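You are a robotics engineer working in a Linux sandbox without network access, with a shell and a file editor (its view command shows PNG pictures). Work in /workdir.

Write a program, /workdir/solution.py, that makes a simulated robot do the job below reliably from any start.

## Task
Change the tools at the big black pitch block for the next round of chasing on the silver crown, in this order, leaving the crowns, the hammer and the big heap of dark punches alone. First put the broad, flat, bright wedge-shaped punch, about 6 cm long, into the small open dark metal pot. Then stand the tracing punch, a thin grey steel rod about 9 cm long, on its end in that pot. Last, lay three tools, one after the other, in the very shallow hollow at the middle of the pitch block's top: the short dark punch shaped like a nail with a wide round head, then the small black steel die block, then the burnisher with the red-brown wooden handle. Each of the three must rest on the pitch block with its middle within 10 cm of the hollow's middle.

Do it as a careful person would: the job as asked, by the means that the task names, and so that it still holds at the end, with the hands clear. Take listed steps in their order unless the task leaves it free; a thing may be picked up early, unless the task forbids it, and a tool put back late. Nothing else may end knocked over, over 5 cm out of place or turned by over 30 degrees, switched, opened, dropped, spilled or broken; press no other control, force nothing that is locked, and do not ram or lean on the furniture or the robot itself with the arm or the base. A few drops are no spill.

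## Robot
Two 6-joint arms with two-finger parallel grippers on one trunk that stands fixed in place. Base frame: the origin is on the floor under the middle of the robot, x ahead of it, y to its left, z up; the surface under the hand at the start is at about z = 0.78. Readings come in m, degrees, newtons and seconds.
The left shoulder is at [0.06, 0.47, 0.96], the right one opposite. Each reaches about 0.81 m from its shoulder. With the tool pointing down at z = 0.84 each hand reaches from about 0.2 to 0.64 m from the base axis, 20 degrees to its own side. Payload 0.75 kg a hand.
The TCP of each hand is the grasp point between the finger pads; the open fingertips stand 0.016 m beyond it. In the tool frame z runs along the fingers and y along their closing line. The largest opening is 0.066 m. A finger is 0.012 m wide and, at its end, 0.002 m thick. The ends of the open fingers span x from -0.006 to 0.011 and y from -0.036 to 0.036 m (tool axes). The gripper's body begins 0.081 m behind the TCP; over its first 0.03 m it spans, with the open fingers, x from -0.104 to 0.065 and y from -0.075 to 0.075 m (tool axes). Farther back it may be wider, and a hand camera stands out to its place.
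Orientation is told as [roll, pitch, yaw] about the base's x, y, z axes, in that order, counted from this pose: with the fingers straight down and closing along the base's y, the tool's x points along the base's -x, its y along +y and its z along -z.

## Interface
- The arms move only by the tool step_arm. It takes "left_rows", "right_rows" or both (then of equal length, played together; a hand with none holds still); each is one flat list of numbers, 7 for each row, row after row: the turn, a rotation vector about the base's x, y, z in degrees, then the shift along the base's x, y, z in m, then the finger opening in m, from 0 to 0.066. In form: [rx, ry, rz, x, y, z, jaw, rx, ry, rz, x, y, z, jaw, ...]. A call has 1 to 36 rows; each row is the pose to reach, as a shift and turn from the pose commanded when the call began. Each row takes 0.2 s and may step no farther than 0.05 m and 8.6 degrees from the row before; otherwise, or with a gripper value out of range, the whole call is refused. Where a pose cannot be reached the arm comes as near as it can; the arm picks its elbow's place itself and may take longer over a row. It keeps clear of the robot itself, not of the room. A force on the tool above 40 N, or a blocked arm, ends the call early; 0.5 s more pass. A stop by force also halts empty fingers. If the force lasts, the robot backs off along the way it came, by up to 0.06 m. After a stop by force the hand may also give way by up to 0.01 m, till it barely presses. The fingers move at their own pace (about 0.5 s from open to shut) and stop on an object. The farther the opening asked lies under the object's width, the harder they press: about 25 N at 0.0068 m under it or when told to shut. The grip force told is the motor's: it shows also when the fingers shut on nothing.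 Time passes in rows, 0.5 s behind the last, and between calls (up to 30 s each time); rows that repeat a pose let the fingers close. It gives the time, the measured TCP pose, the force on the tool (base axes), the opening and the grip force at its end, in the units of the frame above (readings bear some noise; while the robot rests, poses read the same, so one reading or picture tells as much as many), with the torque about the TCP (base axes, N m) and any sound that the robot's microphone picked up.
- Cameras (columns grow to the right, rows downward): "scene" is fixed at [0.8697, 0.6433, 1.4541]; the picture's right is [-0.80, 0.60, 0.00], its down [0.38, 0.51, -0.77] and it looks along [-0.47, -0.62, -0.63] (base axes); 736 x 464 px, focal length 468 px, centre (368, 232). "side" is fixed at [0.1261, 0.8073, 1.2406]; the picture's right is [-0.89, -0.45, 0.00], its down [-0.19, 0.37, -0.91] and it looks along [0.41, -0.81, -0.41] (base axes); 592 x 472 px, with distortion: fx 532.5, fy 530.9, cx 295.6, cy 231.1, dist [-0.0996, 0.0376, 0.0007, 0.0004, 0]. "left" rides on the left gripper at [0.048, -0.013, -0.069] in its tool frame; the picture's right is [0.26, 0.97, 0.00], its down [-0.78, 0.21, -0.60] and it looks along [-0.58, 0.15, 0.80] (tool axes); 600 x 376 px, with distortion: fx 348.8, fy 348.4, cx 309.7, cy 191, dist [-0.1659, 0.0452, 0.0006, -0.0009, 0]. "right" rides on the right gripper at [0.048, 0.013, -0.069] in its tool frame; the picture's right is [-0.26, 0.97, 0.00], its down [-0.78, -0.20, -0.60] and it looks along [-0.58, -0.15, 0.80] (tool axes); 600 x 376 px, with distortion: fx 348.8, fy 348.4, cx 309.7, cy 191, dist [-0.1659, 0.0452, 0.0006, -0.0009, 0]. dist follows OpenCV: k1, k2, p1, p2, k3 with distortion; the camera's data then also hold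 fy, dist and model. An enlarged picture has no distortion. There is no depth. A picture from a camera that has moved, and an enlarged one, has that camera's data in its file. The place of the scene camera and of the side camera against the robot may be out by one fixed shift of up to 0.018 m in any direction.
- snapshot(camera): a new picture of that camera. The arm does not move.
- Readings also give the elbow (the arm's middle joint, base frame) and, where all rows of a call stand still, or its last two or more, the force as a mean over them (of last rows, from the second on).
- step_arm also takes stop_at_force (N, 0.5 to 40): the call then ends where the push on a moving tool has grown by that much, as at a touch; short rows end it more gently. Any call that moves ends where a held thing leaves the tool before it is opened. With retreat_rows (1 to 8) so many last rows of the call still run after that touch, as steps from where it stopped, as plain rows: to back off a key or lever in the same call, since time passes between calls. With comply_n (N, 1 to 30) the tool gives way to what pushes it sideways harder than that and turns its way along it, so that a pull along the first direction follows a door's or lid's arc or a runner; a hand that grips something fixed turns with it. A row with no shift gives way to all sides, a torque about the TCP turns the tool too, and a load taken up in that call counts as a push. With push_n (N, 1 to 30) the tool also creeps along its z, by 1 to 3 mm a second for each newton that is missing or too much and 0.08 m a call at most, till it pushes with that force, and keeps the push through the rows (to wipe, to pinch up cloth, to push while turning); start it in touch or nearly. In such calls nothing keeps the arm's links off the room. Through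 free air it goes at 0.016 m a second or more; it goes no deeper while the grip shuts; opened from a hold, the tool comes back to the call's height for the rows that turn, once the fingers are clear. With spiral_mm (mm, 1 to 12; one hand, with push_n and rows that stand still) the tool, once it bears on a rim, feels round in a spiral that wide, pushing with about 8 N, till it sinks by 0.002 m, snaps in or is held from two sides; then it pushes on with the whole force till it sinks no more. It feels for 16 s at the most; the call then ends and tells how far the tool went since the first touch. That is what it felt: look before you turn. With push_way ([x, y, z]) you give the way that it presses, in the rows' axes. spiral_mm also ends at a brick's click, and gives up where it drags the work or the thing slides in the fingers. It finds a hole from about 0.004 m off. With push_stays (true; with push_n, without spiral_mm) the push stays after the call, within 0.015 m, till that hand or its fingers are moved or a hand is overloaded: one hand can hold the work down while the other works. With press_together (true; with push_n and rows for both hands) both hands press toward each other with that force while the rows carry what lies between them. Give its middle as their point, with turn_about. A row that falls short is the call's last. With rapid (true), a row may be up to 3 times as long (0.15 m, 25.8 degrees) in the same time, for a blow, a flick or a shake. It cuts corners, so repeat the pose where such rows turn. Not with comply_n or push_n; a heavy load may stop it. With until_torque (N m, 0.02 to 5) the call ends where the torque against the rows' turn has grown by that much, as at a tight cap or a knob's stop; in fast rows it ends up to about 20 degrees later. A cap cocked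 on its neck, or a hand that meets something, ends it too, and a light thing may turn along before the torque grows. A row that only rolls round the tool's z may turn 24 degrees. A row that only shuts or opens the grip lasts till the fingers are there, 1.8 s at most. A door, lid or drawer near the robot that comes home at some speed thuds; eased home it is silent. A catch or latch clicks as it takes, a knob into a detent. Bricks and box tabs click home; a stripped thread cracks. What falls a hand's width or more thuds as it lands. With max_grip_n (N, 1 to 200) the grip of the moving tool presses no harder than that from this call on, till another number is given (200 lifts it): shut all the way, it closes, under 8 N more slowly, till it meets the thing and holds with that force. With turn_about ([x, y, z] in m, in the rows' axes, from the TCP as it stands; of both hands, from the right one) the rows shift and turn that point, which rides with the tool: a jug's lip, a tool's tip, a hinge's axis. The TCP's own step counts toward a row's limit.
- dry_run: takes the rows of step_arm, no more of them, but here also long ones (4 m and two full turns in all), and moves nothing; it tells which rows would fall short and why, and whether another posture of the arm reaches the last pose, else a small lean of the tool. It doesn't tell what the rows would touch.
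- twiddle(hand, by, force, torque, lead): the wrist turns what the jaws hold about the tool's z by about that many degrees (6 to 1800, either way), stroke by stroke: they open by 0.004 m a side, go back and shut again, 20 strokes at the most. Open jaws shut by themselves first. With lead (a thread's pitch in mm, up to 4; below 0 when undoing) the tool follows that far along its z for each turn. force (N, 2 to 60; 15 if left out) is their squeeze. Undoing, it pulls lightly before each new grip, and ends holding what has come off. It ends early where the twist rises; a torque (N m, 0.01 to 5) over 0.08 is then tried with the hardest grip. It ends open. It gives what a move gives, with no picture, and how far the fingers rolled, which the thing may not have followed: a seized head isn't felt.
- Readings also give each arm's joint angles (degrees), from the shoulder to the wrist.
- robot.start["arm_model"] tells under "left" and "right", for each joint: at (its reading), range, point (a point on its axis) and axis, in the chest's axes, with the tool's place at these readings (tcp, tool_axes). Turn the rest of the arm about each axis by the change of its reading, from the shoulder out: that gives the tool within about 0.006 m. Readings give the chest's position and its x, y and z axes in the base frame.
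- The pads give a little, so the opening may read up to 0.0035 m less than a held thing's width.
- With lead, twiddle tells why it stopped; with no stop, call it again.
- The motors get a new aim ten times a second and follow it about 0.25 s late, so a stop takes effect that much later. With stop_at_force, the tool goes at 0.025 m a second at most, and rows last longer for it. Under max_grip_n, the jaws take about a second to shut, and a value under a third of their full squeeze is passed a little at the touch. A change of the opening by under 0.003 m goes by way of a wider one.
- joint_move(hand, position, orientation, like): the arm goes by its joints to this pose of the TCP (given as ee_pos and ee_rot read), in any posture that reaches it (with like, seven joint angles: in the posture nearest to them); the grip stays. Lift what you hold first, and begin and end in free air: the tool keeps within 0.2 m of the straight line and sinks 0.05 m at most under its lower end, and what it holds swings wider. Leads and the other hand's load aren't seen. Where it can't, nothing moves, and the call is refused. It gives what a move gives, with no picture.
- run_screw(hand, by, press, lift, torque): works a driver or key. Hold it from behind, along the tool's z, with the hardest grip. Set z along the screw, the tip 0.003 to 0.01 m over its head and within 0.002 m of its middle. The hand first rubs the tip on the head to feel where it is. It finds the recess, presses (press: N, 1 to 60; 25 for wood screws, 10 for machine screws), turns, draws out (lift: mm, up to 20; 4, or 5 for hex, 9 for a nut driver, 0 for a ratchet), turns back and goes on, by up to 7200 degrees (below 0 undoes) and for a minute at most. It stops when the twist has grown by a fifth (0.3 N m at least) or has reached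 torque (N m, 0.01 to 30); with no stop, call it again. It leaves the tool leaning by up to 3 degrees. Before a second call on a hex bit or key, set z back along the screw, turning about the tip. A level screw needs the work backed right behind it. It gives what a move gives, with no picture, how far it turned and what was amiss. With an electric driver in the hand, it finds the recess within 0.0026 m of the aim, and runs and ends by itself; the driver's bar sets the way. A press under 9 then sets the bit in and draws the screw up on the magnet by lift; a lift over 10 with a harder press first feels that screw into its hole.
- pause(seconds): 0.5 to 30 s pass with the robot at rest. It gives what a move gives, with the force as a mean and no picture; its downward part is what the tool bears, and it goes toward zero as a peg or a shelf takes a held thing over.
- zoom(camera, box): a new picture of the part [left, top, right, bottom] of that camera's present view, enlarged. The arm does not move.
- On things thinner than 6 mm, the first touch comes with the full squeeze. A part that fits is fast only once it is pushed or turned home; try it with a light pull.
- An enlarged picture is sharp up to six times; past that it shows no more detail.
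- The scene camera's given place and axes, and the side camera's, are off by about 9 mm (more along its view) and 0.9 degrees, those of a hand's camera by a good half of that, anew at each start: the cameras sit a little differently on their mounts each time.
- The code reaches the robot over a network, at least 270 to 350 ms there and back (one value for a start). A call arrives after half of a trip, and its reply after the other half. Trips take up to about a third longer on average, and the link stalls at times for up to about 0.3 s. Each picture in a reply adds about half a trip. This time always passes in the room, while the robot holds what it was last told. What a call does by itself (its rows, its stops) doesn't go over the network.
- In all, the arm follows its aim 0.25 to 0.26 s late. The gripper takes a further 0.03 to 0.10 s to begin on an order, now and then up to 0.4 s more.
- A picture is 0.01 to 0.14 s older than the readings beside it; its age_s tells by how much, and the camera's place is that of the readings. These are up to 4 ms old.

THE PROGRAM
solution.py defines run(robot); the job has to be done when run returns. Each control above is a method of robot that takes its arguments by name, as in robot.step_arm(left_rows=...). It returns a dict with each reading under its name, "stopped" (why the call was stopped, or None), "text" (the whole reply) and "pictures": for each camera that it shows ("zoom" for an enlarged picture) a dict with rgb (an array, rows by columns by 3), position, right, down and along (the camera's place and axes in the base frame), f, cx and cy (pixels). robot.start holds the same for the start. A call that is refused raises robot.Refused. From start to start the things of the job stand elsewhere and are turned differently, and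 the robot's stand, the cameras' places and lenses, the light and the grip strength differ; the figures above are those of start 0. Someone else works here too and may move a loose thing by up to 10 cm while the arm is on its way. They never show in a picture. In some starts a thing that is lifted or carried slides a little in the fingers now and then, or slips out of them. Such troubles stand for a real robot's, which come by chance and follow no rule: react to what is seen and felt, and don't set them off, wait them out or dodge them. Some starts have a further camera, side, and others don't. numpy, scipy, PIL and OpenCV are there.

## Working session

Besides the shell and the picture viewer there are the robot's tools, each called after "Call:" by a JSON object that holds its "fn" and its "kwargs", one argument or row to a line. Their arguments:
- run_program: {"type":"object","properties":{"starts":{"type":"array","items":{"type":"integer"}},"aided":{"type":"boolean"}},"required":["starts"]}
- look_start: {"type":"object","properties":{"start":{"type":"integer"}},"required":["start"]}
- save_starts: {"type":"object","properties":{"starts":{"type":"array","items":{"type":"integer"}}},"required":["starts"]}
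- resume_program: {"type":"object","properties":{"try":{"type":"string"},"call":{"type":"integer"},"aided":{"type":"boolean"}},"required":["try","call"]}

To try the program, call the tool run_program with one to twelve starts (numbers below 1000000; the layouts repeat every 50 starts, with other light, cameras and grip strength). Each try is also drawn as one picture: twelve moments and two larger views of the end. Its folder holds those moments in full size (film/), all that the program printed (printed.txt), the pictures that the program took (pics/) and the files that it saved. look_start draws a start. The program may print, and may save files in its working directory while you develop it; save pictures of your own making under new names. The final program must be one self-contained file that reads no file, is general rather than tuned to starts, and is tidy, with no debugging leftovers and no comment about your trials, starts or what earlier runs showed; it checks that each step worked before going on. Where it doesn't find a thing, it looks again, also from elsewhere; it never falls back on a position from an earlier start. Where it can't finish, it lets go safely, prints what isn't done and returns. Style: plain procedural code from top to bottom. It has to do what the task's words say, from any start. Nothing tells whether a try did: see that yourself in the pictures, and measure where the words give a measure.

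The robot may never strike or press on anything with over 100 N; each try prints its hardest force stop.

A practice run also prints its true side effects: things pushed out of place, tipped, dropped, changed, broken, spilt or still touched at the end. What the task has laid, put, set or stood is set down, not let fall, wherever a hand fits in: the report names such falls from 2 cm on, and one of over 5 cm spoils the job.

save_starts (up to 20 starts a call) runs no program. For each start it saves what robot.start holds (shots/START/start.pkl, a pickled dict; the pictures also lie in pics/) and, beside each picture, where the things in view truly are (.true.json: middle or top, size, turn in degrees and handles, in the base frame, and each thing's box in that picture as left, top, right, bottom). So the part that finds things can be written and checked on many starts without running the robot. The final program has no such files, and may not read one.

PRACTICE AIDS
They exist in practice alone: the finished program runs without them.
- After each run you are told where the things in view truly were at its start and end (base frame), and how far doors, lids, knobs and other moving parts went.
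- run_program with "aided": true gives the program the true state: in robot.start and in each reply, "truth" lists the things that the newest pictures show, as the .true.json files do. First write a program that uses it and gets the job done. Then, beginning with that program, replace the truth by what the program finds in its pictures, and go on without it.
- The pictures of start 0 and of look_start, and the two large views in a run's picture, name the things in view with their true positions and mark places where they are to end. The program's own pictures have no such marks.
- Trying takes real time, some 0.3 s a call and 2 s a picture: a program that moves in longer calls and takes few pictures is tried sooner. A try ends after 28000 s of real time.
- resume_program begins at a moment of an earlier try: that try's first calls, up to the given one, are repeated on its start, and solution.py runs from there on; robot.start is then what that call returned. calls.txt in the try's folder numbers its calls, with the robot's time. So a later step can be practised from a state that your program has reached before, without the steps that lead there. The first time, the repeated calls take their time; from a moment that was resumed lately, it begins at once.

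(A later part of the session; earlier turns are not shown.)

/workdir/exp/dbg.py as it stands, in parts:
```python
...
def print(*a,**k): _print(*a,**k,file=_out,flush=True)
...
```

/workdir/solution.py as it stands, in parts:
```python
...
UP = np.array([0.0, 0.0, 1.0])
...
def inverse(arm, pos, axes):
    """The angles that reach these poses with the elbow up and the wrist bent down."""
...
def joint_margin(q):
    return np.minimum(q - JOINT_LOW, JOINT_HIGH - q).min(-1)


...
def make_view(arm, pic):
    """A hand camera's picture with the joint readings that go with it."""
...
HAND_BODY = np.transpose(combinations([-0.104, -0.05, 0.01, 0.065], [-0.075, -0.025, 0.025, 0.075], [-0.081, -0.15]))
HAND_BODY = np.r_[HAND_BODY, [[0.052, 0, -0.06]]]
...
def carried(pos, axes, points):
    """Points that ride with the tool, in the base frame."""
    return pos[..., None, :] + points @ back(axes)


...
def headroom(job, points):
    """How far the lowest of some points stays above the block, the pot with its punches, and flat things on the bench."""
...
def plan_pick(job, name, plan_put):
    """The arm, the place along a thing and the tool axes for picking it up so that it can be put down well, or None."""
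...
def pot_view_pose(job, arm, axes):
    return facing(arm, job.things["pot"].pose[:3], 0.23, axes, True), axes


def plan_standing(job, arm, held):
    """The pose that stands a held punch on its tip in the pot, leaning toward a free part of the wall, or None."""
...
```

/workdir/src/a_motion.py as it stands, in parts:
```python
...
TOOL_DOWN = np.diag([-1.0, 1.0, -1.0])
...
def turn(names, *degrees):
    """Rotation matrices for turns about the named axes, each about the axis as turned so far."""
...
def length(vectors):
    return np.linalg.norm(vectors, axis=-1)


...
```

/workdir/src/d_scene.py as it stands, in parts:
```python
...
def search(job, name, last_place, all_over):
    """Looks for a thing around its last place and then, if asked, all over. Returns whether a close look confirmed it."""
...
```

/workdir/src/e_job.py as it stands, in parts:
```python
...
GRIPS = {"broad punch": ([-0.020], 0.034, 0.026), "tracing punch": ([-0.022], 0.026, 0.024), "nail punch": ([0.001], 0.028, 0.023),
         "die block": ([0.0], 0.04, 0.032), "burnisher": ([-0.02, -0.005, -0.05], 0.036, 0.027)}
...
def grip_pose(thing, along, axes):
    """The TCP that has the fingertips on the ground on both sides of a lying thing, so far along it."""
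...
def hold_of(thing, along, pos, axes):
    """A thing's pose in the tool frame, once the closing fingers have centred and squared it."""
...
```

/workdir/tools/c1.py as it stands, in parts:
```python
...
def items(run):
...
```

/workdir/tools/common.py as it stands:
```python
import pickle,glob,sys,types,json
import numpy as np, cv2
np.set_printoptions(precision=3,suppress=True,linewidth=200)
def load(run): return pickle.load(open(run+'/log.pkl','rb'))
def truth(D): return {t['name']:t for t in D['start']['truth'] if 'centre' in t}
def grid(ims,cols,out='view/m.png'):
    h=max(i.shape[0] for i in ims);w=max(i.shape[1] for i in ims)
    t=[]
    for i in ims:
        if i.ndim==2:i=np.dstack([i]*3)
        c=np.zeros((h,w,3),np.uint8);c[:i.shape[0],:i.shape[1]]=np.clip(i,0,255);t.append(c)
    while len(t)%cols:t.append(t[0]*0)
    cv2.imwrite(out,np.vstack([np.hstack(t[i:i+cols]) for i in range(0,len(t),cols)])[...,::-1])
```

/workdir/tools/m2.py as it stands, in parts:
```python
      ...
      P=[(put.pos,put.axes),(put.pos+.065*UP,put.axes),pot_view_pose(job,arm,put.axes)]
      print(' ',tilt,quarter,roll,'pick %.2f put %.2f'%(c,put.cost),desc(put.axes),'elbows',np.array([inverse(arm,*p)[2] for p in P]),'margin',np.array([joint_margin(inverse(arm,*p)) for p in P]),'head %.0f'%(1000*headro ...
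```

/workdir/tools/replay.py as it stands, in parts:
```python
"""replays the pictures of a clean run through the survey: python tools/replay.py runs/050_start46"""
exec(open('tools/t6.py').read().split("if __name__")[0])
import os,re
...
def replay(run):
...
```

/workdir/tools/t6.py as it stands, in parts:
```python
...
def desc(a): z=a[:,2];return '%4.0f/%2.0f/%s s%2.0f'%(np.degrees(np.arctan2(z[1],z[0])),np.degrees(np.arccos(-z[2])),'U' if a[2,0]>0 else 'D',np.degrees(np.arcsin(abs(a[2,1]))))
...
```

Call:
{"fn": "run_program", "kwargs": {
  "starts": [518,547,514,520]
}}

```text
start 518: the program ran to its end; ended at 455 s after 224 calls; force stops 0; side effects: none; picture: runs/057_start518/film.png
truly, at the start (base frame, m): broad punch middle [0.53, 0.08, 0.854], turned -90.0 degrees; punch pot middle [0.782, 0.407, 0.807], turned -51.0 degrees; tracing punch middle [0.49, -0.04, 0.854], turned -90.0 degrees; punch pot top [0.782, 0.407, 0.784], turned -51.0 degrees; doming punch middle [0.555, 0.348, 0.785], turned 108.0 degrees; pitch block hollow top [0.605, 0.022, 0.842], turned 90.0 degrees; steel die block middle [0.445, 0.318, 0.788], turned 59.0 degrees; burnisher middle [0.541, -0.322, 0.788], turned 150.0 degrees; pitch block middle [0.568, 0.023, 0.819], turned 90.0 degrees
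truly, at the end (base frame, m): broad punch middle [0.792, 0.401, 0.813], turned 162.0 degrees; punch pot middle [0.778, 0.409, 0.807], turned -50.0 degrees; tracing punch middle [0.758, 0.422, 0.823], turned -30.0 degrees; punch pot top [0.778, 0.409, 0.784], turned -50.0 degrees; doming punch middle [0.585, 0.016, 0.847], turned 150.0 degrees; pitch block hollow top [0.605, 0.022, 0.842], turned 90.0 degrees; steel die block middle [0.613, 0.09, 0.85], turned 134.0 degrees; burnisher middle [0.562, -0.043, 0.868], turned 14.0 degrees; scale tare button middle [0.644, 0.535, 0.799], slid to -0.0 (shut 0.0, open 0.002)
truly, parts that move: scale tare button slides from 0 (shut) to 2 (open) mm: -0 at the start, -0 to -0 on the way, -0 at the end; far left upper drawer slides from 0 (shut) to 340 (open) mm: 0 at the start, 0 to 0 on the way, 0 at the end; middle left upper drawer slides from 0 (shut) to 340 (open) mm: 0 at the start, 0 to 0 on the way, 0 at the end
All tools are changed.

start 547: the program ran to its end; ended at 486 s after 251 calls; force stops 0; side effects: none; picture: runs/057_start547/film.png
truly, at the start (base frame, m): broad punch middle [0.53, 0.13, 0.854], turned -90.0 degrees; punch pot middle [0.784, 0.406, 0.807], turned 140.0 degrees; tracing punch middle [0.49, 0.01, 0.854], turned -90.0 degrees; punch pot top [0.784, 0.406, 0.784], turned 140.0 degrees; doming punch middle [0.573, 0.426, 0.785], turned 22.0 degrees; pitch block hollow top [0.605, 0.072, 0.842], turned 90.0 degrees; steel die block middle [0.45, 0.409, 0.788], turned 59.0 degrees; burnisher middle [0.77, -0.276, 0.788], turned 4.0 degrees; pitch block middle [0.568, 0.073, 0.819], turned 90.0 degrees; silver offcut middle [0.594, 0.105, 0.843], turned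 90.0 degrees
truly, at the end (base frame, m): broad punch middle [0.797, 0.401, 0.813], turned 161.0 degrees; punch pot middle [0.781, 0.407, 0.807], turned 139.0 degrees; tracing punch middle [0.76, 0.419, 0.824], turned -32.0 degrees; punch pot top [0.781, 0.407, 0.784], turned 139.0 degrees; doming punch middle [0.578, 0.074, 0.847], turned 122.0 degrees; pitch block hollow top [0.605, 0.072, 0.842], turned 90.0 degrees; steel die block middle [0.607, 0.142, 0.85], turned 150.0 degrees; burnisher middle [0.592, 0.026, 0.861], turned 46.0 degrees
truly, parts that move: scale tare button slides from 0 (shut) to 2 (open) mm: -0 at the start, -0 to -0 on the way, -0 at the end; far left upper drawer slides from 0 (shut) to 340 (open) mm: 0 at the start, 0 to 0 on the way, 0 at the end; middle left upper drawer slides from 0 (shut) to 340 (open) mm: 0 at the start, 0 to 0 on the way, 0 at the end
All tools are changed.

start 514: the program ran to its end; ended at 424 s after 227 calls; force stops 0; side effects: none; picture: runs/057_start514/film.png
truly, at the start (base frame, m): broad punch middle [0.48, 0.08, 0.854], turned -90.0 degrees; punch pot middle [0.643, 0.359, 0.807], turned -130.0 degrees; tracing punch middle [0.44, -0.04, 0.854], turned -90.0 degrees; punch pot top [0.643, 0.359, 0.784], turned -130.0 degrees; doming punch middle [0.523, 0.342, 0.785], turned -125.0 degrees; pitch block hollow top [0.555, 0.022, 0.842], turned 90.0 degrees; steel die block middle [0.419, 0.389, 0.788], turned 77.0 degrees; burnisher middle [0.559, -0.472, 0.788], turned -38.0 degrees; scale tare button middle [0.594, 0.535, 0.799], slid to -0.0 (shut 0.0, open 0.002); pitch block middle [0.518, 0.023, 0.819], turned 90.0 degrees; scale middle [0.68, 0.59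, 0.789], turned -90.0 degrees
truly, at the end (base frame, m): broad punch middle [0.645, 0.349, 0.812], turned 111.0 degrees; punch pot middle [0.64, 0.362, 0.807], turned -132.0 degrees; tracing punch middle [0.632, 0.386, 0.824], turned -70.0 degrees; punch pot top [0.64, 0.362, 0.784], turned -132.0 degrees; doming punch middle [0.523, 0.029, 0.848], turned 126.0 degrees; pitch block hollow top [0.555, 0.022, 0.842], turned 90.0 degrees; steel die block middle [0.567, 0.088, 0.85], turned 149.0 degrees; burnisher middle [0.553, -0.03, 0.862], turned 45.0 degrees; scale tare button middle [0.594, 0.535, 0.799], slid to -0.0 (shut 0.0, open 0.002); scale middle [0.68, 0.59, 0.789], turned -90.0 degrees
truly, parts that move: scale tare button slides from 0 (shut) to 2 (open) mm: -0 at the start, -0 to -0 on the way, -0 at the end; middle left upper drawer slides from 0 (shut) to 340 (open) mm: 0 at the start, 0 to 0 on the way, 0 at the end
All tools are changed.

start 520: the program ran to its end; ended at 401 s after 219 calls; force stops 0; side effects: none; picture: runs/057_start520/film.png
truly, at the start (base frame, m): broad punch middle [0.43, 0.13, 0.854], turned -90.0 degrees; punch pot middle [0.555, 0.481, 0.807], turned 70.0 degrees; tracing punch middle [0.39, 0.01, 0.854], turned -90.0 degrees; punch pot top [0.555, 0.481, 0.784], turned 70.0 degrees; doming punch middle [0.429, 0.38, 0.785], turned -115.0 degrees; pitch block hollow top [0.505, 0.072, 0.842], turned 90.0 degrees; steel die block middle [0.347, 0.396, 0.788], turned -111.0 degrees; burnisher middle [0.475, -0.328, 0.788], turned 111.0 degrees; pointed punch middle [0.675, -0.681, 0.782], turned 134.0 degrees; pointed punch middle [0.68, -0.68, 0.782], turned 135.0 degrees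; wooden box lid middle [0.588, -0.884, 0.841], turned to -0.0 degrees (shut 0.0, open 100.0); liner punch middle [0.704, -0.659, 0.783], turned 162.0 degrees; green plastic cap middle [0.722, -0.615, 0.785], turned -111.0 degrees; liner punch middle [0.703, -0.692, 0.785], turned 145.0 degrees; liner punch middle [0.725, -0.641, 0.783], turned -113.0 degrees; round punch middle [0.709, -0.71, 0.783], turned 124.0 degrees
truly, at the end (base frame, m): broad punch middle [0.565, 0.474, 0.812], turned 139.0 degrees; punch pot middle [0.554, 0.483, 0.807], turned 72.0 degrees; tracing punch middle [0.545, 0.505, 0.824], turned -93.0 degrees; punch pot top [0.554, 0.483, 0.784], turned 72.0 degrees; doming punch middle [0.503, 0.06, 0.847], turned -15.0 degrees; pitch block hollow top [0.505, 0.072, 0.842], turned 90.0 degrees; steel die block middle [0.516, 0.14, 0.85], turned -32.0 degrees; burnisher middle [0.497, 0.012, 0.863], turned 30.0 degrees; scale tare button middle [0.544, 0.585, 0.799], slid to -0.0 (shut 0.0, open 0.002); silver offcut middle [0.494, 0.105, 0.843], turned 90.0 degrees; scale middle [0.63, 0.64, 0.789], turned -90.0 degrees
truly, parts that move: wooden box lid turns from 0 (shut) to 100 (open) degrees: -0 at the start, -0 to -0 on the way, -0 at the end; scale tare button slides from 0 (shut) to 2 (open) mm: -0 at the start, -0 to -0 on the way, -0 at the end
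All tools are changed.
```

```bash
cd /workdir && python - <<'EOF'
import re
for r in ('057_start547','055_start447'):
    L=[l.split() for l in open(f'runs/{r}/calls.txt')];t=0;out=[];run=0
    for l in L:
        d=float(l[1])-t;t=float(l[1])
        if l[3]=='step_arm' and d<1.35: run+=1;continue
        if run: out.append('f%d'%run);run=0
        out.append('[S%s]'%l[0] if l[3]=='snapshot' else '%.0f'%d if l[3]=='step_arm' else l[3])
    print(r,' '.join(out[40:]),'\n')
EOF
ls runs/057_start547/pics/*.png | xargs -n1 basename | tr '\n' ' '
```

```text
057_start547 5 [S42] 35 [S44] 6 [S46] 2 2 f7 2 2 2 2 f11 2 3 5 [S74] 5 [S76] 2 2 2 f5 2 2 8 f1 [S89] 4 2 2 f7 [S100] 2 3 3 2 [S105] 4 [S107] 7 [S109] 3 2 1 f6 2 2 8 [S122] 3 2 f9 [S134] 4 2 2 2 [S139] 4 [S141] 6 [S143] 3 2 2 f7 2 2 5 2 2 f15 2 3 2 [S177] 4 [S179] 10 [S181] 2 2 2 f7 2 2 4 2 2 f13 2 2 4 [S213] 4 4 [S216] 6 [S218] 2 2 f8 2 2 4 2 2 f8 2 2 4 4 [S246] 3 [S248] 2 [S250] 4 

055_start447 5 [S42] 35 [S44] 6 [S46] 2 2 2 f5 2 2 8 f1 [S59] 3 2 2 f6 [S69] 1 2 3 2 [S74] 4 [S76] 7 [S78] 3 1 2 f6 2 2 8 [S91] 3 2 f9 [S103] 4 2 2 1 [S108] 4 [S110] 6 [S112] 3 2 2 f6 2 2 5 2 2 f16 2 3 1 [S146] 5 [S148] 10 [S150] 2 2 f7 2 2 5 2 2 f9 2 2 4 [S177] 4 4 [S180] 6 [S182] 2 2 1 f6 2 2 4 2 2 f7 3 2 4 3 [S208] 3 [S210] 2 [S212] 5 

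000_left.png 000_right.png 000_scene.png 000_side.png 006_right.png 008_right.png 011_right.png 013_right.png 017_right.png 020_right.png 022_right.png 025_right.png 027_right.png 032_left.png 034_left.png 037_left.png 039_left.png 043_left.png 046_left.png 048_left.png 051_left.png 053_left.png 057_left.png 059_left.png 092_left.png 095_left.png 110_left.png 122_left.png 128_left.png 130_left.png 133_left.png 147_left.png 160_left.png 166_left.png 168_left.png 171_left.png 207_left.png 210_left.png 212_left.png 246_left.png 250_right.png 252_right.png 282_left.png 284_left.png 286_left.png 
```

View /workdir/runs/057_start547/film.png

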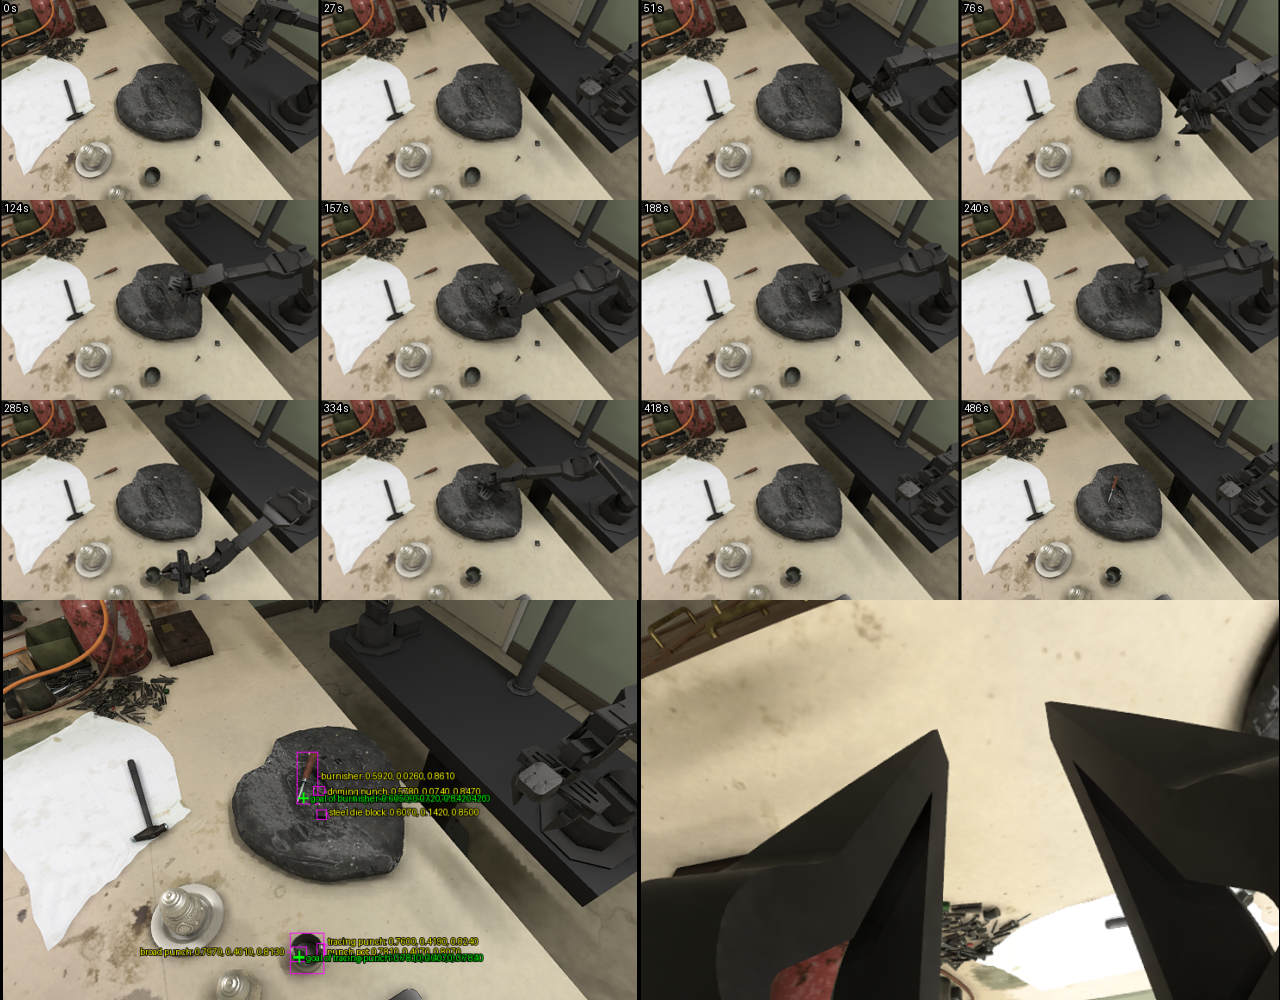

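```bash
cd /workdir && cat exp/dbg.py; cat exp/two.py; ls -d runs/05[1-4]*
```

```text
# ======== dev wrapper
import pickle,time,functools,traceback
_run=run
_out=open('trace.txt','w');_print=print
def print(*a,**k): _print(*a,**k,file=_out,flush=True)
_N={'pot':'punch pot','broad punch':'broad punch','tracing punch':'tracing punch','nail punch':'doming punch','die block':'steel die block','burnisher':'burnisher'}
_log=[];_S=SimpleNamespace(n=0,clock=0,truth={},depth=0,job=None)
def _f(v): return np.array2string(np.asarray(v,float),precision=1,suppress_small=True,max_line_width=300)
def _mm(p): return _f(np.r_[np.array(p[:3])*1000,p[3:]])
def _trace(name,show=lambda r,*a,**k:''):
    fn=globals()[name]
    @functools.wraps(fn)
    def w(*a,**k):
        t=time.process_time();_S.depth+=1
        try: r=fn(*a,**k)
        finally: _S.depth-=1
        try: s=show(r,*a,**k)
        except Exception as e: s='ERR %r'%e
        print('#%3d t%5.0f %s%s -> %s %s (cpu %.1f)'%(_S.n,_S.clock,' '*_S.depth,name,r if isinstance(r,(bool,np.bool_,str)) or r is None else 'obj',s,time.process_time()-t));return r
    globals()[name]=w
def _thing(job,name):
    if name not in job.things: return name+' unknown'
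    th=job.things[name];s='%s %s sc %s'%(name,_mm(th.pose),' '.join('%.2f'%x.score for x in th.sightings[-3:]))
    t=_S.truth.get(_N[name])
    return s+_true(name)
def _true(name):
    t=_S.truth.get(_N[name])
    return ' | true %s y%.0f t%.0f #%d'%(_mm(t['centre']),t['yaw'],t.get('tilt',0),t['n']) if t else ''
def _held(arm):
    if not arm.held: return ''
    h=arm.held;w=arm.axes@h.axes[:,0]
    return ' held %s y%.0f t%.0f'%(_mm(arm.pos+arm.axes@h.pos),np.degrees(np.arctan2(w[1],w[0])),-np.degrees(np.arcsin(w[2])))+_true(h.name)
def _inhand(r):
    for a in _S.job.arms:
        t=a.held and _S.truth.get(_N[a.held.name])
        if t and t['n']==_S.n:
            p,ax=forward(a,inverse(a,np.array(r[a.name+'_ee_pos']),turn('zyx',*r[a.name+'_ee_rot'][::-1])@TOOL_DOWN)+a.errors[:6])
            c=(t['centre']-p)@ax*1000;o=getattr(a.held,'mon',None)
            if o is None or length(c-o)>3.5: print('   INHAND',a.held.name,'#%d'%_S.n,_f(c),'believed',_f(a.held.pos*1000),'w %.1f'%(r[a.name+'_grip_width']*1000),'' if o is None else 'SLID');a.held.mon=c
def _ax(axes):
    z=axes[:,2];return 'tilt %.0f head %.0f y.z %.2f x.z %.2f'%(np.degrees(np.arccos(-z[2])),np.degrees(np.arctan2(z[1],z[0])),axes[2,1],axes[2,0])
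def run(robot):
    class W:
        start=robot.start;Refused=robot.Refused
        def __getattr__(s,k):
            fn=getattr(robot,k)
            def call(**kw):
                r=fn(**kw);_S.n+=1;_S.clock=r.get('clock',_S.clock)
                for t in r.get('truth') or []:
                    if 'centre' in t:
                        o=_S.truth.get(t['name']);busy=[_N[a.held.name] for a in (_S.job.arms if _S.job else []) if a.held]
                        if o and t['name'] in _N.values() and t['name'] not in busy and length(np.subtract(t['centre'],o['centre']))>0.009: print('   MOVED',t['name'],'#%d-%d'%(o['n'],_S.n),_mm(o['centre']),_mm(t['centre']),'yaw',o['yaw'],t['yaw'],'tilt',o.get('tilt'),t.get('tilt'))
                        _S.truth[t['name']]=dict(t,n=_S.n)
                if k=='step_arm' and _S.job: _inhand(r)
                if k in('snapshot','zoom'):
                    _log.append(dict(kind='snap',h=kw['camera'],pic=r['pictures'][kw['camera'] if k=='snapshot' else 'zoom'],tag=str(_S.n),truth=r.get('truth'),zoom=k=='zoom',
                        arms={a.name:dict(errors=a.errors.copy(),width=a.width,camera_pos=a.camera_pos,held=a.held) for a in (_S.job.arms if _S.job else [])}))
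                else:
                    _log.append(dict(kind=k,n=_S.n,r={a:b for a,b in r.items() if a not in('pictures',)}))
                    if r.get('stopped'): print('   STOP',_S.n,r['stopped'])
                    if 'sound' in r['text'] or 'hear' in r['text']: print('   SOUND',_S.n,[l for l in r['text'].split('\n') if 'sound' in l or 'hear' in l])
                return r
            return call
    def sv(r,job):
        return '\n'+'\n'.join('      '+_thing(job,n) for n in job.things)+'\n      block %s specks %d errors %s %s'%(_mm(job.block),len(job.specks),_f(job.arms[0].errors),_f(job.arms[1].errors))
    _sv=survey
    def sv2(job): _S.job=job;return _sv(job)
    globals()['survey']=sv2
    _trace('survey',sv)
    _trace('see',lambda r,job,view,name,*a:_thing(job,name))
    _trace('lies_still',lambda r,job,view,name,*a:_thing(job,name))
    _trace('search',lambda r,job,name,*a:_thing(job,name))
    _trace('plan_pick',lambda r,job,name,*a:'%s %s cost %.1f along %.0f %s'%(name,r.arm.name,r.cost,r.along*1000,_ax(r.axes)))
    _trace('feel_down',lambda r,arm,pos,axes,*a:'aim %s miss %s %s'%(_mm(pos),_mm(arm.pos-pos),_ax(axes))+_held(arm))
    _trace('grasp',lambda r,job,name,plan,*a:'%s w %.1f'%(name,plan.arm.width*1000)+_held(plan.arm))
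    _trace('carry',lambda r,job,arm,pos,*a:'aim %s miss %s w %.1f'%(_mm(pos),_mm(arm.pos-pos),arm.width*1000)+_held(arm))
    for n in TRACE:
        if n in globals(): _trace(n)
    if 'STEPS' in globals():
        for i,st in STEPS.items(): STEPS[i]=tuple(globals().get(x.__name__,x) for x in st)
    try: _run(W())
    except Exception: _print('CRASH',traceback.format_exc().split(chr(10))[-2]);print(traceback.format_exc())
    finally:
        pickle.dump(dict(log=_log,start={k:v for k,v in robot.start.items() if k!='text'}),open('log.pkl','wb'))
        print('FINAL',' ; '.join(n[:5]+_true(n) for n in _N))
        print('END clock',_S.clock,'calls',_S.n,'cpu %.0f'%time.process_time())
TRACE=['put_in_pot','lay_in_hollow','let_go','head_shows']


# ======== dev wrapper
import pickle,time,functools,traceback
_run=run
_out=open('trace.txt','w');_print=print
def print(*a,**k): _print(*a,**k,file=_out,flush=True)
_N={'pot':'punch pot','broad punch':'broad punch','tracing punch':'tracing punch','nail punch':'doming punch','die block':'steel die block','burnisher':'burnisher'}
_log=[];_S=SimpleNamespace(n=0,clock=0,truth={},depth=0,job=None)
def _f(v): return np.array2string(np.asarray(v,float),precision=1,suppress_small=True,max_line_width=300)
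def _mm(p): return _f(np.r_[np.array(p[:3])*1000,p[3:]])
def _trace(name,show=lambda r,*a,**k:''):
    fn=globals()[name]
    @functools.wraps(fn)
    def w(*a,**k):
        t=time.process_time();_S.depth+=1
        try: r=fn(*a,**k)
        finally: _S.depth-=1
        try: s=show(r,*a,**k)
        except Exception as e: s='ERR %r'%e
        print('#%3d t%5.0f %s%s -> %s %s (cpu %.1f)'%(_S.n,_S.clock,' '*_S.depth,name,r if isinstance(r,(bool,np.bool_,str)) or r is None else 'obj',s,time.process_time()-t));return r
    globals()[name]=w
def _thing(job,name):
    if name not in job.things: return name+' unknown'
    th=job.things[name];s='%s %s sc %s'%(name,_mm(th.pose),' '.join('%.2f'%x.score for x in th.sightings[-3:]))
    t=_S.truth.get(_N[name])
    return s+_true(name)
def _true(name):
    t=_S.truth.get(_N[name])
    return ' | true %s y%.0f t%.0f #%d'%(_mm(t['centre']),t['yaw'],t.get('tilt',0),t['n']) if t else ''
def _held(arm):
    if not arm.held: return ''
    h=arm.held;w=arm.axes@h.axes[:,0]
    return ' held %s y%.0f t%.0f'%(_mm(arm.pos+arm.axes@h.pos),np.degrees(np.arctan2(w[1],w[0])),-np.degrees(np.arcsin(w[2])))+_true(h.name)
def _inhand(r):
    for a in _S.job.arms:
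        t=a.held and _S.truth.get(_N[a.held.name])
        if t and t['n']==_S.n:
            p,ax=forward(a,inverse(a,np.array(r[a.name+'_ee_pos']),turn('zyx',*r[a.name+'_ee_rot'][::-1])@TOOL_DOWN)+a.errors[:6])
            c=(t['centre']-p)@ax*1000;o=getattr(a.held,'mon',None)
            if o is None or length(c-o)>3.5: print('   INHAND',a.held.name,'#%d'%_S.n,_f(c),'believed',_f(a.held.pos*1000),'w %.1f'%(r[a.name+'_grip_width']*1000),'' if o is None else 'SLID');a.held.mon=c
def _ax(axes):
    z=axes[:,2];return 'tilt %.0f head %.0f y.z %.2f x.z %.2f'%(np.degrees(np.arccos(-z[2])),np.degrees(np.arctan2(z[1],z[0])),axes[2,1],axes[2,0])
def run(robot):
    class W:
        start=robot.start;Refused=robot.Refused
        def __getattr__(s,k):
            fn=getattr(robot,k)
            def call(**kw):
                r=fn(**kw);_S.n+=1;_S.clock=r.get('clock',_S.clock)
                for t in r.get('truth') or []:
                    if 'centre' in t:
                        o=_S.truth.get(t['name']);busy=[_N[a.held.name] for a in (_S.job.arms if _S.job else []) if a.held]
                        if o and t['name'] in _N.values() and t['name'] not in busy and length(np.subtract(t['centre'],o['centre']))>0.009: print('   MOVED',t['name'],'#%d-%d'%(o['n'],_S.n),_mm(o['centre']),_mm(t['centre']),'yaw',o['yaw'],t['yaw'],'tilt',o.get('tilt'),t.get('tilt'))
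                        _S.truth[t['name']]=dict(t,n=_S.n)
                if k=='step_arm' and _S.job: _inhand(r)
                if k in('snapshot','zoom'):
                    _log.append(dict(kind='snap',h=kw['camera'],pic=r['pictures'][kw['camera'] if k=='snapshot' else 'zoom'],tag=str(_S.n),truth=r.get('truth'),zoom=k=='zoom',
                        arms={a.name:dict(errors=a.errors.copy(),width=a.width,camera_pos=a.camera_pos,held=a.held) for a in (_S.job.arms if _S.job else [])}))
                else:
                    _log.append(dict(kind=k,n=_S.n,r={a:b for a,b in r.items() if a not in('pictures',)}))
                    if r.get('stopped'): print('   STOP',_S.n,r['stopped'])
                    if 'sound' in r['text'] or 'hear' in r['text']: print('   SOUND',_S.n,[l for l in r['text'].split('\n') if 'sound' in l or 'hear' in l])
                return r
            return call
    def sv(r,job):
        return '\n'+'\n'.join('      '+_thing(job,n) for n in job.things)+'\n      block %s specks %d errors %s %s'%(_mm(job.block),len(job.specks),_f(job.arms[0].errors),_f(job.arms[1].errors))
    _sv=survey
    def sv2(job): _S.job=job;return _sv(job)
    globals()['survey']=sv2
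    _trace('survey',sv)
    _trace('see',lambda r,job,view,name,*a:_thing(job,name))
    _trace('lies_still',lambda r,job,view,name,*a:_thing(job,name))
    _trace('search',lambda r,job,name,*a:_thing(job,name))
    _trace('plan_pick',lambda r,job,name,*a:'%s %s cost %.1f along %.0f %s'%(name,r.arm.name,r.cost,r.along*1000,_ax(r.axes)))
    _trace('feel_down',lambda r,arm,pos,axes,*a:'aim %s miss %s %s'%(_mm(pos),_mm(arm.pos-pos),_ax(axes))+_held(arm))
    _trace('grasp',lambda r,job,name,plan,*a:'%s w %.1f'%(name,plan.arm.width*1000)+_held(plan.arm))
    _trace('carry',lambda r,job,arm,pos,*a:'aim %s miss %s w %.1f'%(_mm(pos),_mm(arm.pos-pos),arm.width*1000)+_held(arm))
    for n in TRACE:
        if n in globals(): _trace(n)
    if 'STEPS' in globals():
        for i,st in STEPS.items(): STEPS[i]=tuple(globals().get(x.__name__,x) for x in st)
    try: _run(W())
    except Exception: _print('CRASH',traceback.format_exc().split(chr(10))[-2]);print(traceback.format_exc())
    finally:
        pickle.dump(dict(log=_log,start={k:v for k,v in robot.start.items() if k!='text'}),open('log.pkl','wb'))
        print('FINAL',' ; '.join(n[:5]+_true(n) for n in _N))
        print('END clock',_S.clock,'calls',_S.n,'cpu %.0f'%time.process_time())
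TRACE=['put_in_pot','lay_in_hollow','let_go','head_shows']
STEPS={k:v for k,v in list(STEPS.items())[:2]};BERTHS={}
_fd=feel_down
def feel_down(arm,*a):
    if arm.held: take_view(arm)
    r=_fd(arm,*a)
    if arm.held: take_view(arm)
    return r
runs/053_start46
runs/053_start47
runs/054_start375
runs/054_start381
runs/054_start391
runs/054_start392
runs/054_start47
```

```bash
cd /workdir && cat > tools/holdstat.py <<'EOF'
exec(open('tools/dev.py').read())
import re,os
np.set_printoptions(precision=1,suppress=True,linewidth=200)
rows={'broad punch':[],'tracing punch':[]};pots=[]
for run in sorted(glob.glob('runs/03[5-9]*')+glob.glob('runs/04[0-7]*')+glob.glob('runs/05[1-4]*')):
    if not os.path.exists(run+'/log.pkl') or not os.path.exists(run+'/trace.txt'): continue
    try: D=load(run)
    except Exception as e: continue
    tr=open(run+'/trace.txt').read();s=int(run.split('start')[1])
    m=re.search(r'      pot \[\s*(\S+)\s+(\S+)\s+(\S+)',tr)
    if m:
        T={t['name']:t for f in glob.glob(f'shots/{s%50}/pics/*.true.json') for t in json.load(open(f))['things'] if 'centre' in t}
        c=np.array(T['punch pot']['centre'])*1000;e=np.array([float(x) for x in m.groups()])-[c[0],c[1],835];pots.append(np.r_[c[0],e])
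    for n in rows:
        pl=re.findall(r'plan_pick -> obj %s \w+ cost \S+ (?:along \S+ )?tilt (\d+) head (\S+) y.z (\S+) x.z (\S+)'%n,tr)
        H=[a['held'] for l in D['log'] if l['kind']=='snap' for a in l['arms'].values() if a['held'] and a['held'].name==n]
        if len(pl)!=2 or not H or abs(float(pl[1][2]))>.01: continue
        h=H[0];tilt=np.degrees(np.arcsin(abs(h.axes[2,0])));grip=h.pos+h.axes@[GRIPS[n][0][0],0,0]
        th=SimpleNamespace(name=n,pose=np.array([.5,0,.854,-90.]));ax=turn('zxyz',-90,0,-float(pl[1][0]),0 if float(pl[1][3])<0 else 180)@TOOL_DOWN
        h0=hold_of(th,GRIPS[n][0][0],grip_pose(th,GRIPS[n][0][0],ax),ax)
        rows[n].append(np.r_[float(pl[1][0]),tilt-float(pl[1][0]),(grip-(h0.pos+h0.axes@[GRIPS[n][0][0],0,0]))*1000])
for n,r in rows.items(): r=np.array(r);print(n,len(r),'tilt,dtilt,dx,dy,dz mean',r.mean(0),'sd',r.std(0),'min',r.min(0),'max',r.max(0))
p=np.array(pots);p=p[length(p[:,1:])<40];print('pot err',len(p),p.mean(0),p.std(0),p.min(0),p.max(0));print(p[p[:,0]>720])
EOF
python tools/holdstat.py; python - <<'EOF'
import sys;sys.argv=['x']
exec(open('/workdir/tools/replay.py').read().split("if __name__")[0])
for r in ('runs/057_start547','runs/057_start518','runs/056_start418','runs/055_start447'):
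    job,rest,tj=replay(r);print(r,job.things['pot'].pose*1000,tj.things['pot'].pose*1000)
EOF
```

```text
broad punch 53 tilt,dtilt,dx,dy,dz mean [29.9  0.3  1.5  0.   1.1] sd [0.8 0.2 0.9 0.  0.7] min [24.   0.  -1.1  0.  -0.2] max [30.   0.7  3.5  0.   2.9]
tracing punch 55 tilt,dtilt,dx,dy,dz mean [43.1  0.3  2.1  0.   0.9] sd [2.3 0.2 1.  0.  1.1] min [42.  -0.1  0.3  0.  -1.3] max [48.   0.9  6.1  0.   6. ]
pot err 59 [641.4   0.9   0.2   0. ] [94.4  5.1  2.1  0.3] [459.   -8.1  -4.5  -0.7] [784.   18.6   3.6   0.6]
[[782.    6.7   1.9   0. ]
 [752.    1.8  -3.   -0.1]
 [737.   -4.5  -0.3   0.2]
 [737.   -4.9   0.6   0.3]
 [750.    0.7   0.6   0.1]
 [750.   -2.4   1.8   0.6]
 [733.    4.    1.   -0.4]
 [750.   -2.1   2.2   0.5]
 [750.   -2.3   1.5   0.5]
 [750.   -1.9   2.4   0.4]
 [759.   14.9  -2.6  -0.4]
 [733.    1.6   3.1   0.3]
 [750.   -2.4   2.3   0.5]
 [733.    1.2   3.2   0.3]
 [750.   -2.6   2.3   0.6]
 [784.   15.3  -2.4  -0.6]
 [759.   18.6  -0.8  -0.1]
 [744.    7.1  -2.7   0.1]
 [784.   14.2  -2.2  -0.7]]Traceback (most recent call last):
  File "<stdin>", line 2, in <module>
  File "<string>", line 2
    exec(open('tools/t6.py').read().split("
                                          ^
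SyntaxError: unterminated string literal (detected at line 2)
```

```bash
cd /workdir && cat > tools/m3.py <<'EOF'
exec(open('tools/replay.py').read().split("\nif __name__")[0])
for r in sys.argv[1:]:
    job,rest,tj=replay(r);n='broad punch';arm=job.arms[0]
    for k in (0,1):
        v=make_view(arm,rest[k][2]);(see if k==0 else lies_still)(job,v,n)
        p=plan_pick(job,n,plan_standing)
        print(r,k,'pot',job.things['pot'].pose[:2]*1000,'true',tj.things['pot'].pose[:2]*1000,p and ('%.1f'%p.cost,desc(p.axes)))
    th=job.things.pop(n)
    for tilt in range(15,37,3):
      for roll in (0,180):
        axes=turn("zxyz",th.pose[3],0,-tilt,roll)@TOOL_DOWN;pos=grip_pose(th,-.02,axes)
        put=plan_standing(job,arm,hold_of(th,-.02,pos,axes))
        if not put: continue
        P=[(put.pos,put.axes),(put.pos+.065*UP,put.axes),pot_view_pose(job,arm,put.axes)]
        print('  ',tilt,roll,'put %.2f'%put.cost,desc(put.axes),'q',inverse(arm,*P[0]),'elbows',np.array([inverse(arm,*p)[2] for p in P]),'margin',np.array([joint_margin(inverse(arm,*p)) for p in P]),'head %.0f'%(1000*headroom(job,carried(put.pos,put.axes,HAND_BODY))))
EOF
python tools/m3.py runs/057_start547 runs/056_start418; sed -n 686,835p solution.py
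```

```text
runs/057_start547 0 pot [796.6 403.1] true [784. 406.] ('6.4', ' -69/26/D s10')
runs/057_start547 1 pot [796.6 403.1] true [784. 406.] ('6.4', ' -69/26/D s10')
   18 180 put 6.73  -20/60/D s 0 q [ -1.   14.7  33.  -52.4  20.9  60.3] elbows [33.  31.8 84.2] margin [2.7 8.5 8.2] head 26
   21 180 put 6.82  -20/57/D s 0 q [ -1.2  13.8  29.3 -40.9  24.4  48.7] elbows [29.3 27.1 81.3] margin [1.8 7.1 6.6] head 31
   24 0 put 6.81  -20/54/U s 0 q [  -1.3   13.1   26.9  -33.7   27.9 -138.2] elbows [26.9 24.  73.7] margin [1.1 6.  7.9] head 2
   24 180 put 7.39  -18/55/D s 3 q [ -2.4  14.6  29.4 -31.2  24.7  42.1] elbows [29.4 26.6 80. ] margin [2.6 7.5 3.8] head 32
   27 0 put 6.73  -18/52/U s 3 q [  -2.6   13.8   26.9  -25.1   28.6 -143.8] elbows [26.9 23.2 71.8] margin [1.8 6.3 7.4] head 4
   27 180 put 8.50  -18/52/D s 3 q [ -2.7  12.9  24.4 -23.8  30.   34.6] elbows [24.4 19.9 76.4] margin [0.9 3.9 5.4] head 38
runs/056_start418 0 pot [786.8 409. ] true [782. 407.] ('4.3', ' -90/30/D s 0')
runs/056_start418 1 pot [786.8 409. ] true [782. 407.] ('4.3', ' -90/30/D s 0')
   18 180 put 6.05   10/60/D s 0 q [ -9.1  17.9  39.4  59.8  19.1 -68.2] elbows [39.4 38.4 87.5] margin [5.1 9.4 9.1] head 26
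   21 180 put 5.69   10/57/D s 0 q [ -8.9  17.3  36.4  46.6  21.9 -55. ] elbows [36.4 34.5 84.8] margin [ 5.3 10.9  7. ] head 31
   24 0 put 5.13   10/54/U s 0 q [ -8.8  16.9  34.4  38.3  24.8 133.1] elbows [34.4 32.1 76.1] margin [ 4.9 10.2  7.5] head 2
   24 180 put 5.71   10/54/D s 0 q [ -8.7  16.4  32.6  36.5  25.8 -44.8] elbows [32.6 29.8 81.7] margin [4.4 9.4 6.7] head 36
   27 0 put 2.93  -10/51/U s 0 q [  -3.4   17.5   33.9  -12.9   23.4 -163.9] elbows [33.9 30.9 74.9] margin [4.1 0.6 2. ] head 10
   27 180 put 6.27   10/51/D s 0 q [ -8.5  14.9  27.9  28.8  30.8 -37.1] elbows [27.9 23.8 78.2] margin [2.9 7.2 8.2] head 41
   30 0 put 4.00   10/48/U s 0 q [ -8.3  13.8  24.7  24.1  35.  147.4] elbows [24.7 19.4 67. ] margin [ 1.8  3.4 14.9] head 18
   30 180 put 6.67    0/48/D s 0 q [ -5.9  15.   26.3   8.5  31.1 -11.3] elbows [26.3 20.9 78.3] margin [3.  4.9 2. ] head 46
   33 0 put 5.64    7/46/U s 3 q [ -6.9  14.2  24.1  16.8  36.4 151.8] elbows [24.1 17.8 64.6] margin [ 2.2  1.8 16.2] head 19


def off_sight(view, seen, point):
    """How far a point lies from the line of sight through a seen one."""
    return length(np.cross(point[:3] - view.pos, seen[:3] - view.pos)) / length(seen[:3] - view.pos)


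def note(job, name, match, gate):
    """Adds a sighting to a thing's record; a thing that is not where it was gets a new record."""
    thing, view, pose = job.things.get(name), match.view, match.pose
    if thing is None or not thing.sightings or off_sight(view, pose, thing.pose) > gate:
        z = rest_height(job, name, pose[:3])
        thing = job.things[name] = SimpleNamespace(name=name, pose=np.r_[onto(view, pose[:3], z), z, pose[3]], sightings=[])
        job.records.append(thing)
    thing.sightings.append(SimpleNamespace(view=view, score=match.score, place=(pose[:3] - view.pos) @ view.axes,
                                           way=turn("z", pose[3])[:, 0] @ view.axes))


def calibrate(job):
    """Finds the errors of the arms, and the places of the things, with which all lines of sight meet."""
    seen = [[(i, s) for i, thing in enumerate(job.records) for s in thing.sightings if s.view.arm is arm] for arm in job.arms]
    seen = [(np.array([i for i, _ in pairs], int), np.reshape([s.view.told for _, s in pairs], (-1, 6)),
             np.reshape([s.place for _, s in pairs], (-1, 3))) for pairs in seen]
    heights = np.array([rest_height(job, thing.name, thing.pose[:3]) for thing in job.records])
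    height_doubts = np.array([0.0008 if ground(job.block, thing.pose[:3]) == BENCH else 0.005 for thing in job.records])
    range_doubts = np.array([0.012 if thing.name == "pot" else 0.07 for thing in job.records])
    usual = np.array([[-20, 70, 95, 0, 65, 0], [0, 50, 70, 0, 45, 0], [20, 70, 95, 0, 65, 0]])

    def misfit(values):
        places = values[24:].reshape(-1, 3) / 1000
        terms = [(places[:, 2] - heights) / height_doubts]
        for arm, errors, (index, told, local) in zip(job.arms, values[:24].reshape(2, 12), seen):
            pos, axes = camera_pose(arm, told, errors)
            expected, distance = turned(back(axes), places[index] - pos), length(local)[:, None]
            terms += [(expected[:, :2] * local[:, 2:] / expected[:, 2:] - local[:, :2]) / (0.0005 + 0.003 * distance),
                      (length(expected) / distance[:, 0] - 1) / range_doubts[index], errors / ERROR_SPREAD,
                      (forward(arm, usual + errors[:6])[0] - forward(arm, usual)[0]) / 0.007]
        return np.concatenate([term.ravel() for term in terms])

    values = np.concatenate([arm.errors for arm in job.arms] + [thing.pose[:3] * 1000 for thing in job.records])
    for loss in ("soft_l1", "cauchy"):
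        values = least_squares(misfit, values, loss=loss, f_scale=2.0, ftol=1e-3, max_nfev=20).x
    for arm, errors in zip(job.arms, values[:24].reshape(2, 12)):
        arm.errors = errors
        correct_arm(arm)
    for thing, place in zip(job.records, values[24:].reshape(-1, 3) / 1000):
        settle_pose(thing, place)


def settle_pose(thing, place):
    """Sets a thing on its newest line of sight, with its tip the way that most sightings say."""
    ways = []
    for sighting in thing.sightings:
        pos, axes = camera_pose(sighting.view.arm, sighting.view.told, sighting.view.arm.errors)
        ways.append(axes @ sighting.way * sighting.score ** 4 / length(sighting.place))
    sight = axes @ sighting.place / length(sighting.place)
    way = ways[-1] * np.sign(np.sum(ways, 0) @ ways[-1])
    thing.pose = np.r_[pos + sight * (sight @ (place - pos)), np.degrees(np.arctan2(way[1], way[0]))]


def spot_of(job, name, match):
    """Where a match lies on the bench or the block, seen from above."""
    return onto(match.view, match.pose[:3], rest_height(job, name, match.pose[:3]))


def seek(job, view, name, centre, half):
    """The fair matches of a thing in a view around a place, on the bench or on the block, the best first."""
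    if view is None:
        return []
    inside = -np.inf if job.block is None or name == "pot" else inside_block(job.block, np.asarray(centre))
    grounds = [on_block for on_block in (False, True) if (inside if on_block else -inside) > -half]
    matches = [match for on_block in grounds for match in detect(job.block, view, name, on_block, centre, half)]
    return sorted((match for match in matches if is_fair(name, match, half > 0.08)), key=lambda match: -match.score)


def is_fair(name, match, wide):
    """Whether a match is worth following up; one from a wide search has to be better."""
    if name == "pot":
        return match.score + match.alone > 1.05 and match.alone > (0.5 if wide else 0.35)
    return match.score > 0.62 and match.seen > (0.85 if wide else 0.7) and (match.alone > 0.6 or not wide)


def is_sure(job, name, match):
    """Whether a close match is good enough to show a thing at a new place."""
    return (match.alone > 0.6 if name == "pot" else match.score > 0.7) and not is_another(job, name, match)


def is_another(job, name, match):
    """Whether a match lies on another thing, or another of the steel tools fits it better."""
    if name not in STEEL_TOOLS:
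        return False
    middle = match.pose[:3]
    for other, thing in job.things.items():
        if other not in STEEL_TOOLS and min(off_sight(match.view, middle, p) for p in placed(surface_points(other), thing.pose)) < 0.008:
            return True
    rivals = [rival for other in STEEL_TOOLS if other != name and other not in job.potted
              for rival in seek(job, match.view, other, spot_of(job, name, match), 0.015)]
    return any(rival.score > match.score and off_sight(match.view, middle, rival.pose) < 0.025 for rival in rivals)


def survey(job):
    """Looks over the bench with both hands, calibrates them on what they see, and finds the block and the tools."""
    over_bench, over_block = [], []
    for arm in job.arms[::-1]:
        spots = [(0.44, 0.1, 0), (0.64, 0.1, 0), (0.55, 0.08, 80), (0.48, 0.1, 150), (0.64, 0.1, -80), (0.5, 0.08, -150)]
        views = [look_at(job, arm, (x, arm.shoulder[1] - y * arm.side, BENCH), 0.34, roll * arm.side) for x, y, roll in spots]
        views = [view for view in views if view]
        find_fingertips(arm, views)
        over_bench += views
        spots = [(0.5, 0.04, 0.42, -150), (0.48, 0.05, 0.3, -60), (0.5, 0.0, 0.36, 20)]
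        over_block += filter(None, [look_at(job, arm, (x, y * arm.side, BLOCK_TOP), far, roll * arm.side) for x, y, far, roll in spots])
    for names, on_block, views in ((("burnisher", "pot"), False, over_bench), (("nail punch", "die block"), False, over_bench),
                                   (("broad punch", "tracing punch"), True, over_block)):
        for name in names:
            first_sightings(job, name, on_block, views)
        if job.records:
            calibrate(job)
        for view in over_bench + over_block:
            correct_view(view)
        job.block = find_block(over_bench + over_block, job.block)
    job.specks = find_specks(job.block, over_block)


def first_sightings(job, name, on_block, views):
    """Takes the place at which the most views agree on a thing."""
    matches = [match for view in views
               for match in detect(job.block, view, name, on_block, (0.55, 0 if on_block else view.arm.shoulder[1] * 0.85), 0.27)]
    matches = sorted((match for match in matches if is_fair(name, match, True)), key=lambda match: -match.score)
    spots = [spot_of(job, name, match) for match in matches]
    groups = [{id(match.view): match for match, at in zip(matches[::-1], spots[::-1]) if length(at - spot) < 0.045} for spot in spots]
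    groups = [sorted(group.values(), key=lambda match: -match.score) for group in groups]
    for group in sorted(groups, key=lambda group: -sum((match.score * match.alone) ** 4 for match in group)):
        if not is_another(job, name, group[0]):
            for match in group[::-1]:
                if match is group[0] or not is_another(job, name, match):
                    note(job, name, match, np.inf)
            return


def see(job, view, name):
    """Finds a thing in a view close to its last place and brings its pose up to date. Returns whether it was there."""
    place = job.things[name].pose
    for match in sorted(seek(job, view, name, place, 0.025), key=lambda match: off_sight(view, match.pose, place) > 0.008):
        if off_sight(view, match.pose, place) < 0.008 or is_sure(job, name, match):
            note(job, name, match, 0.01)
            calibrate(job)
            return True
    return False
```

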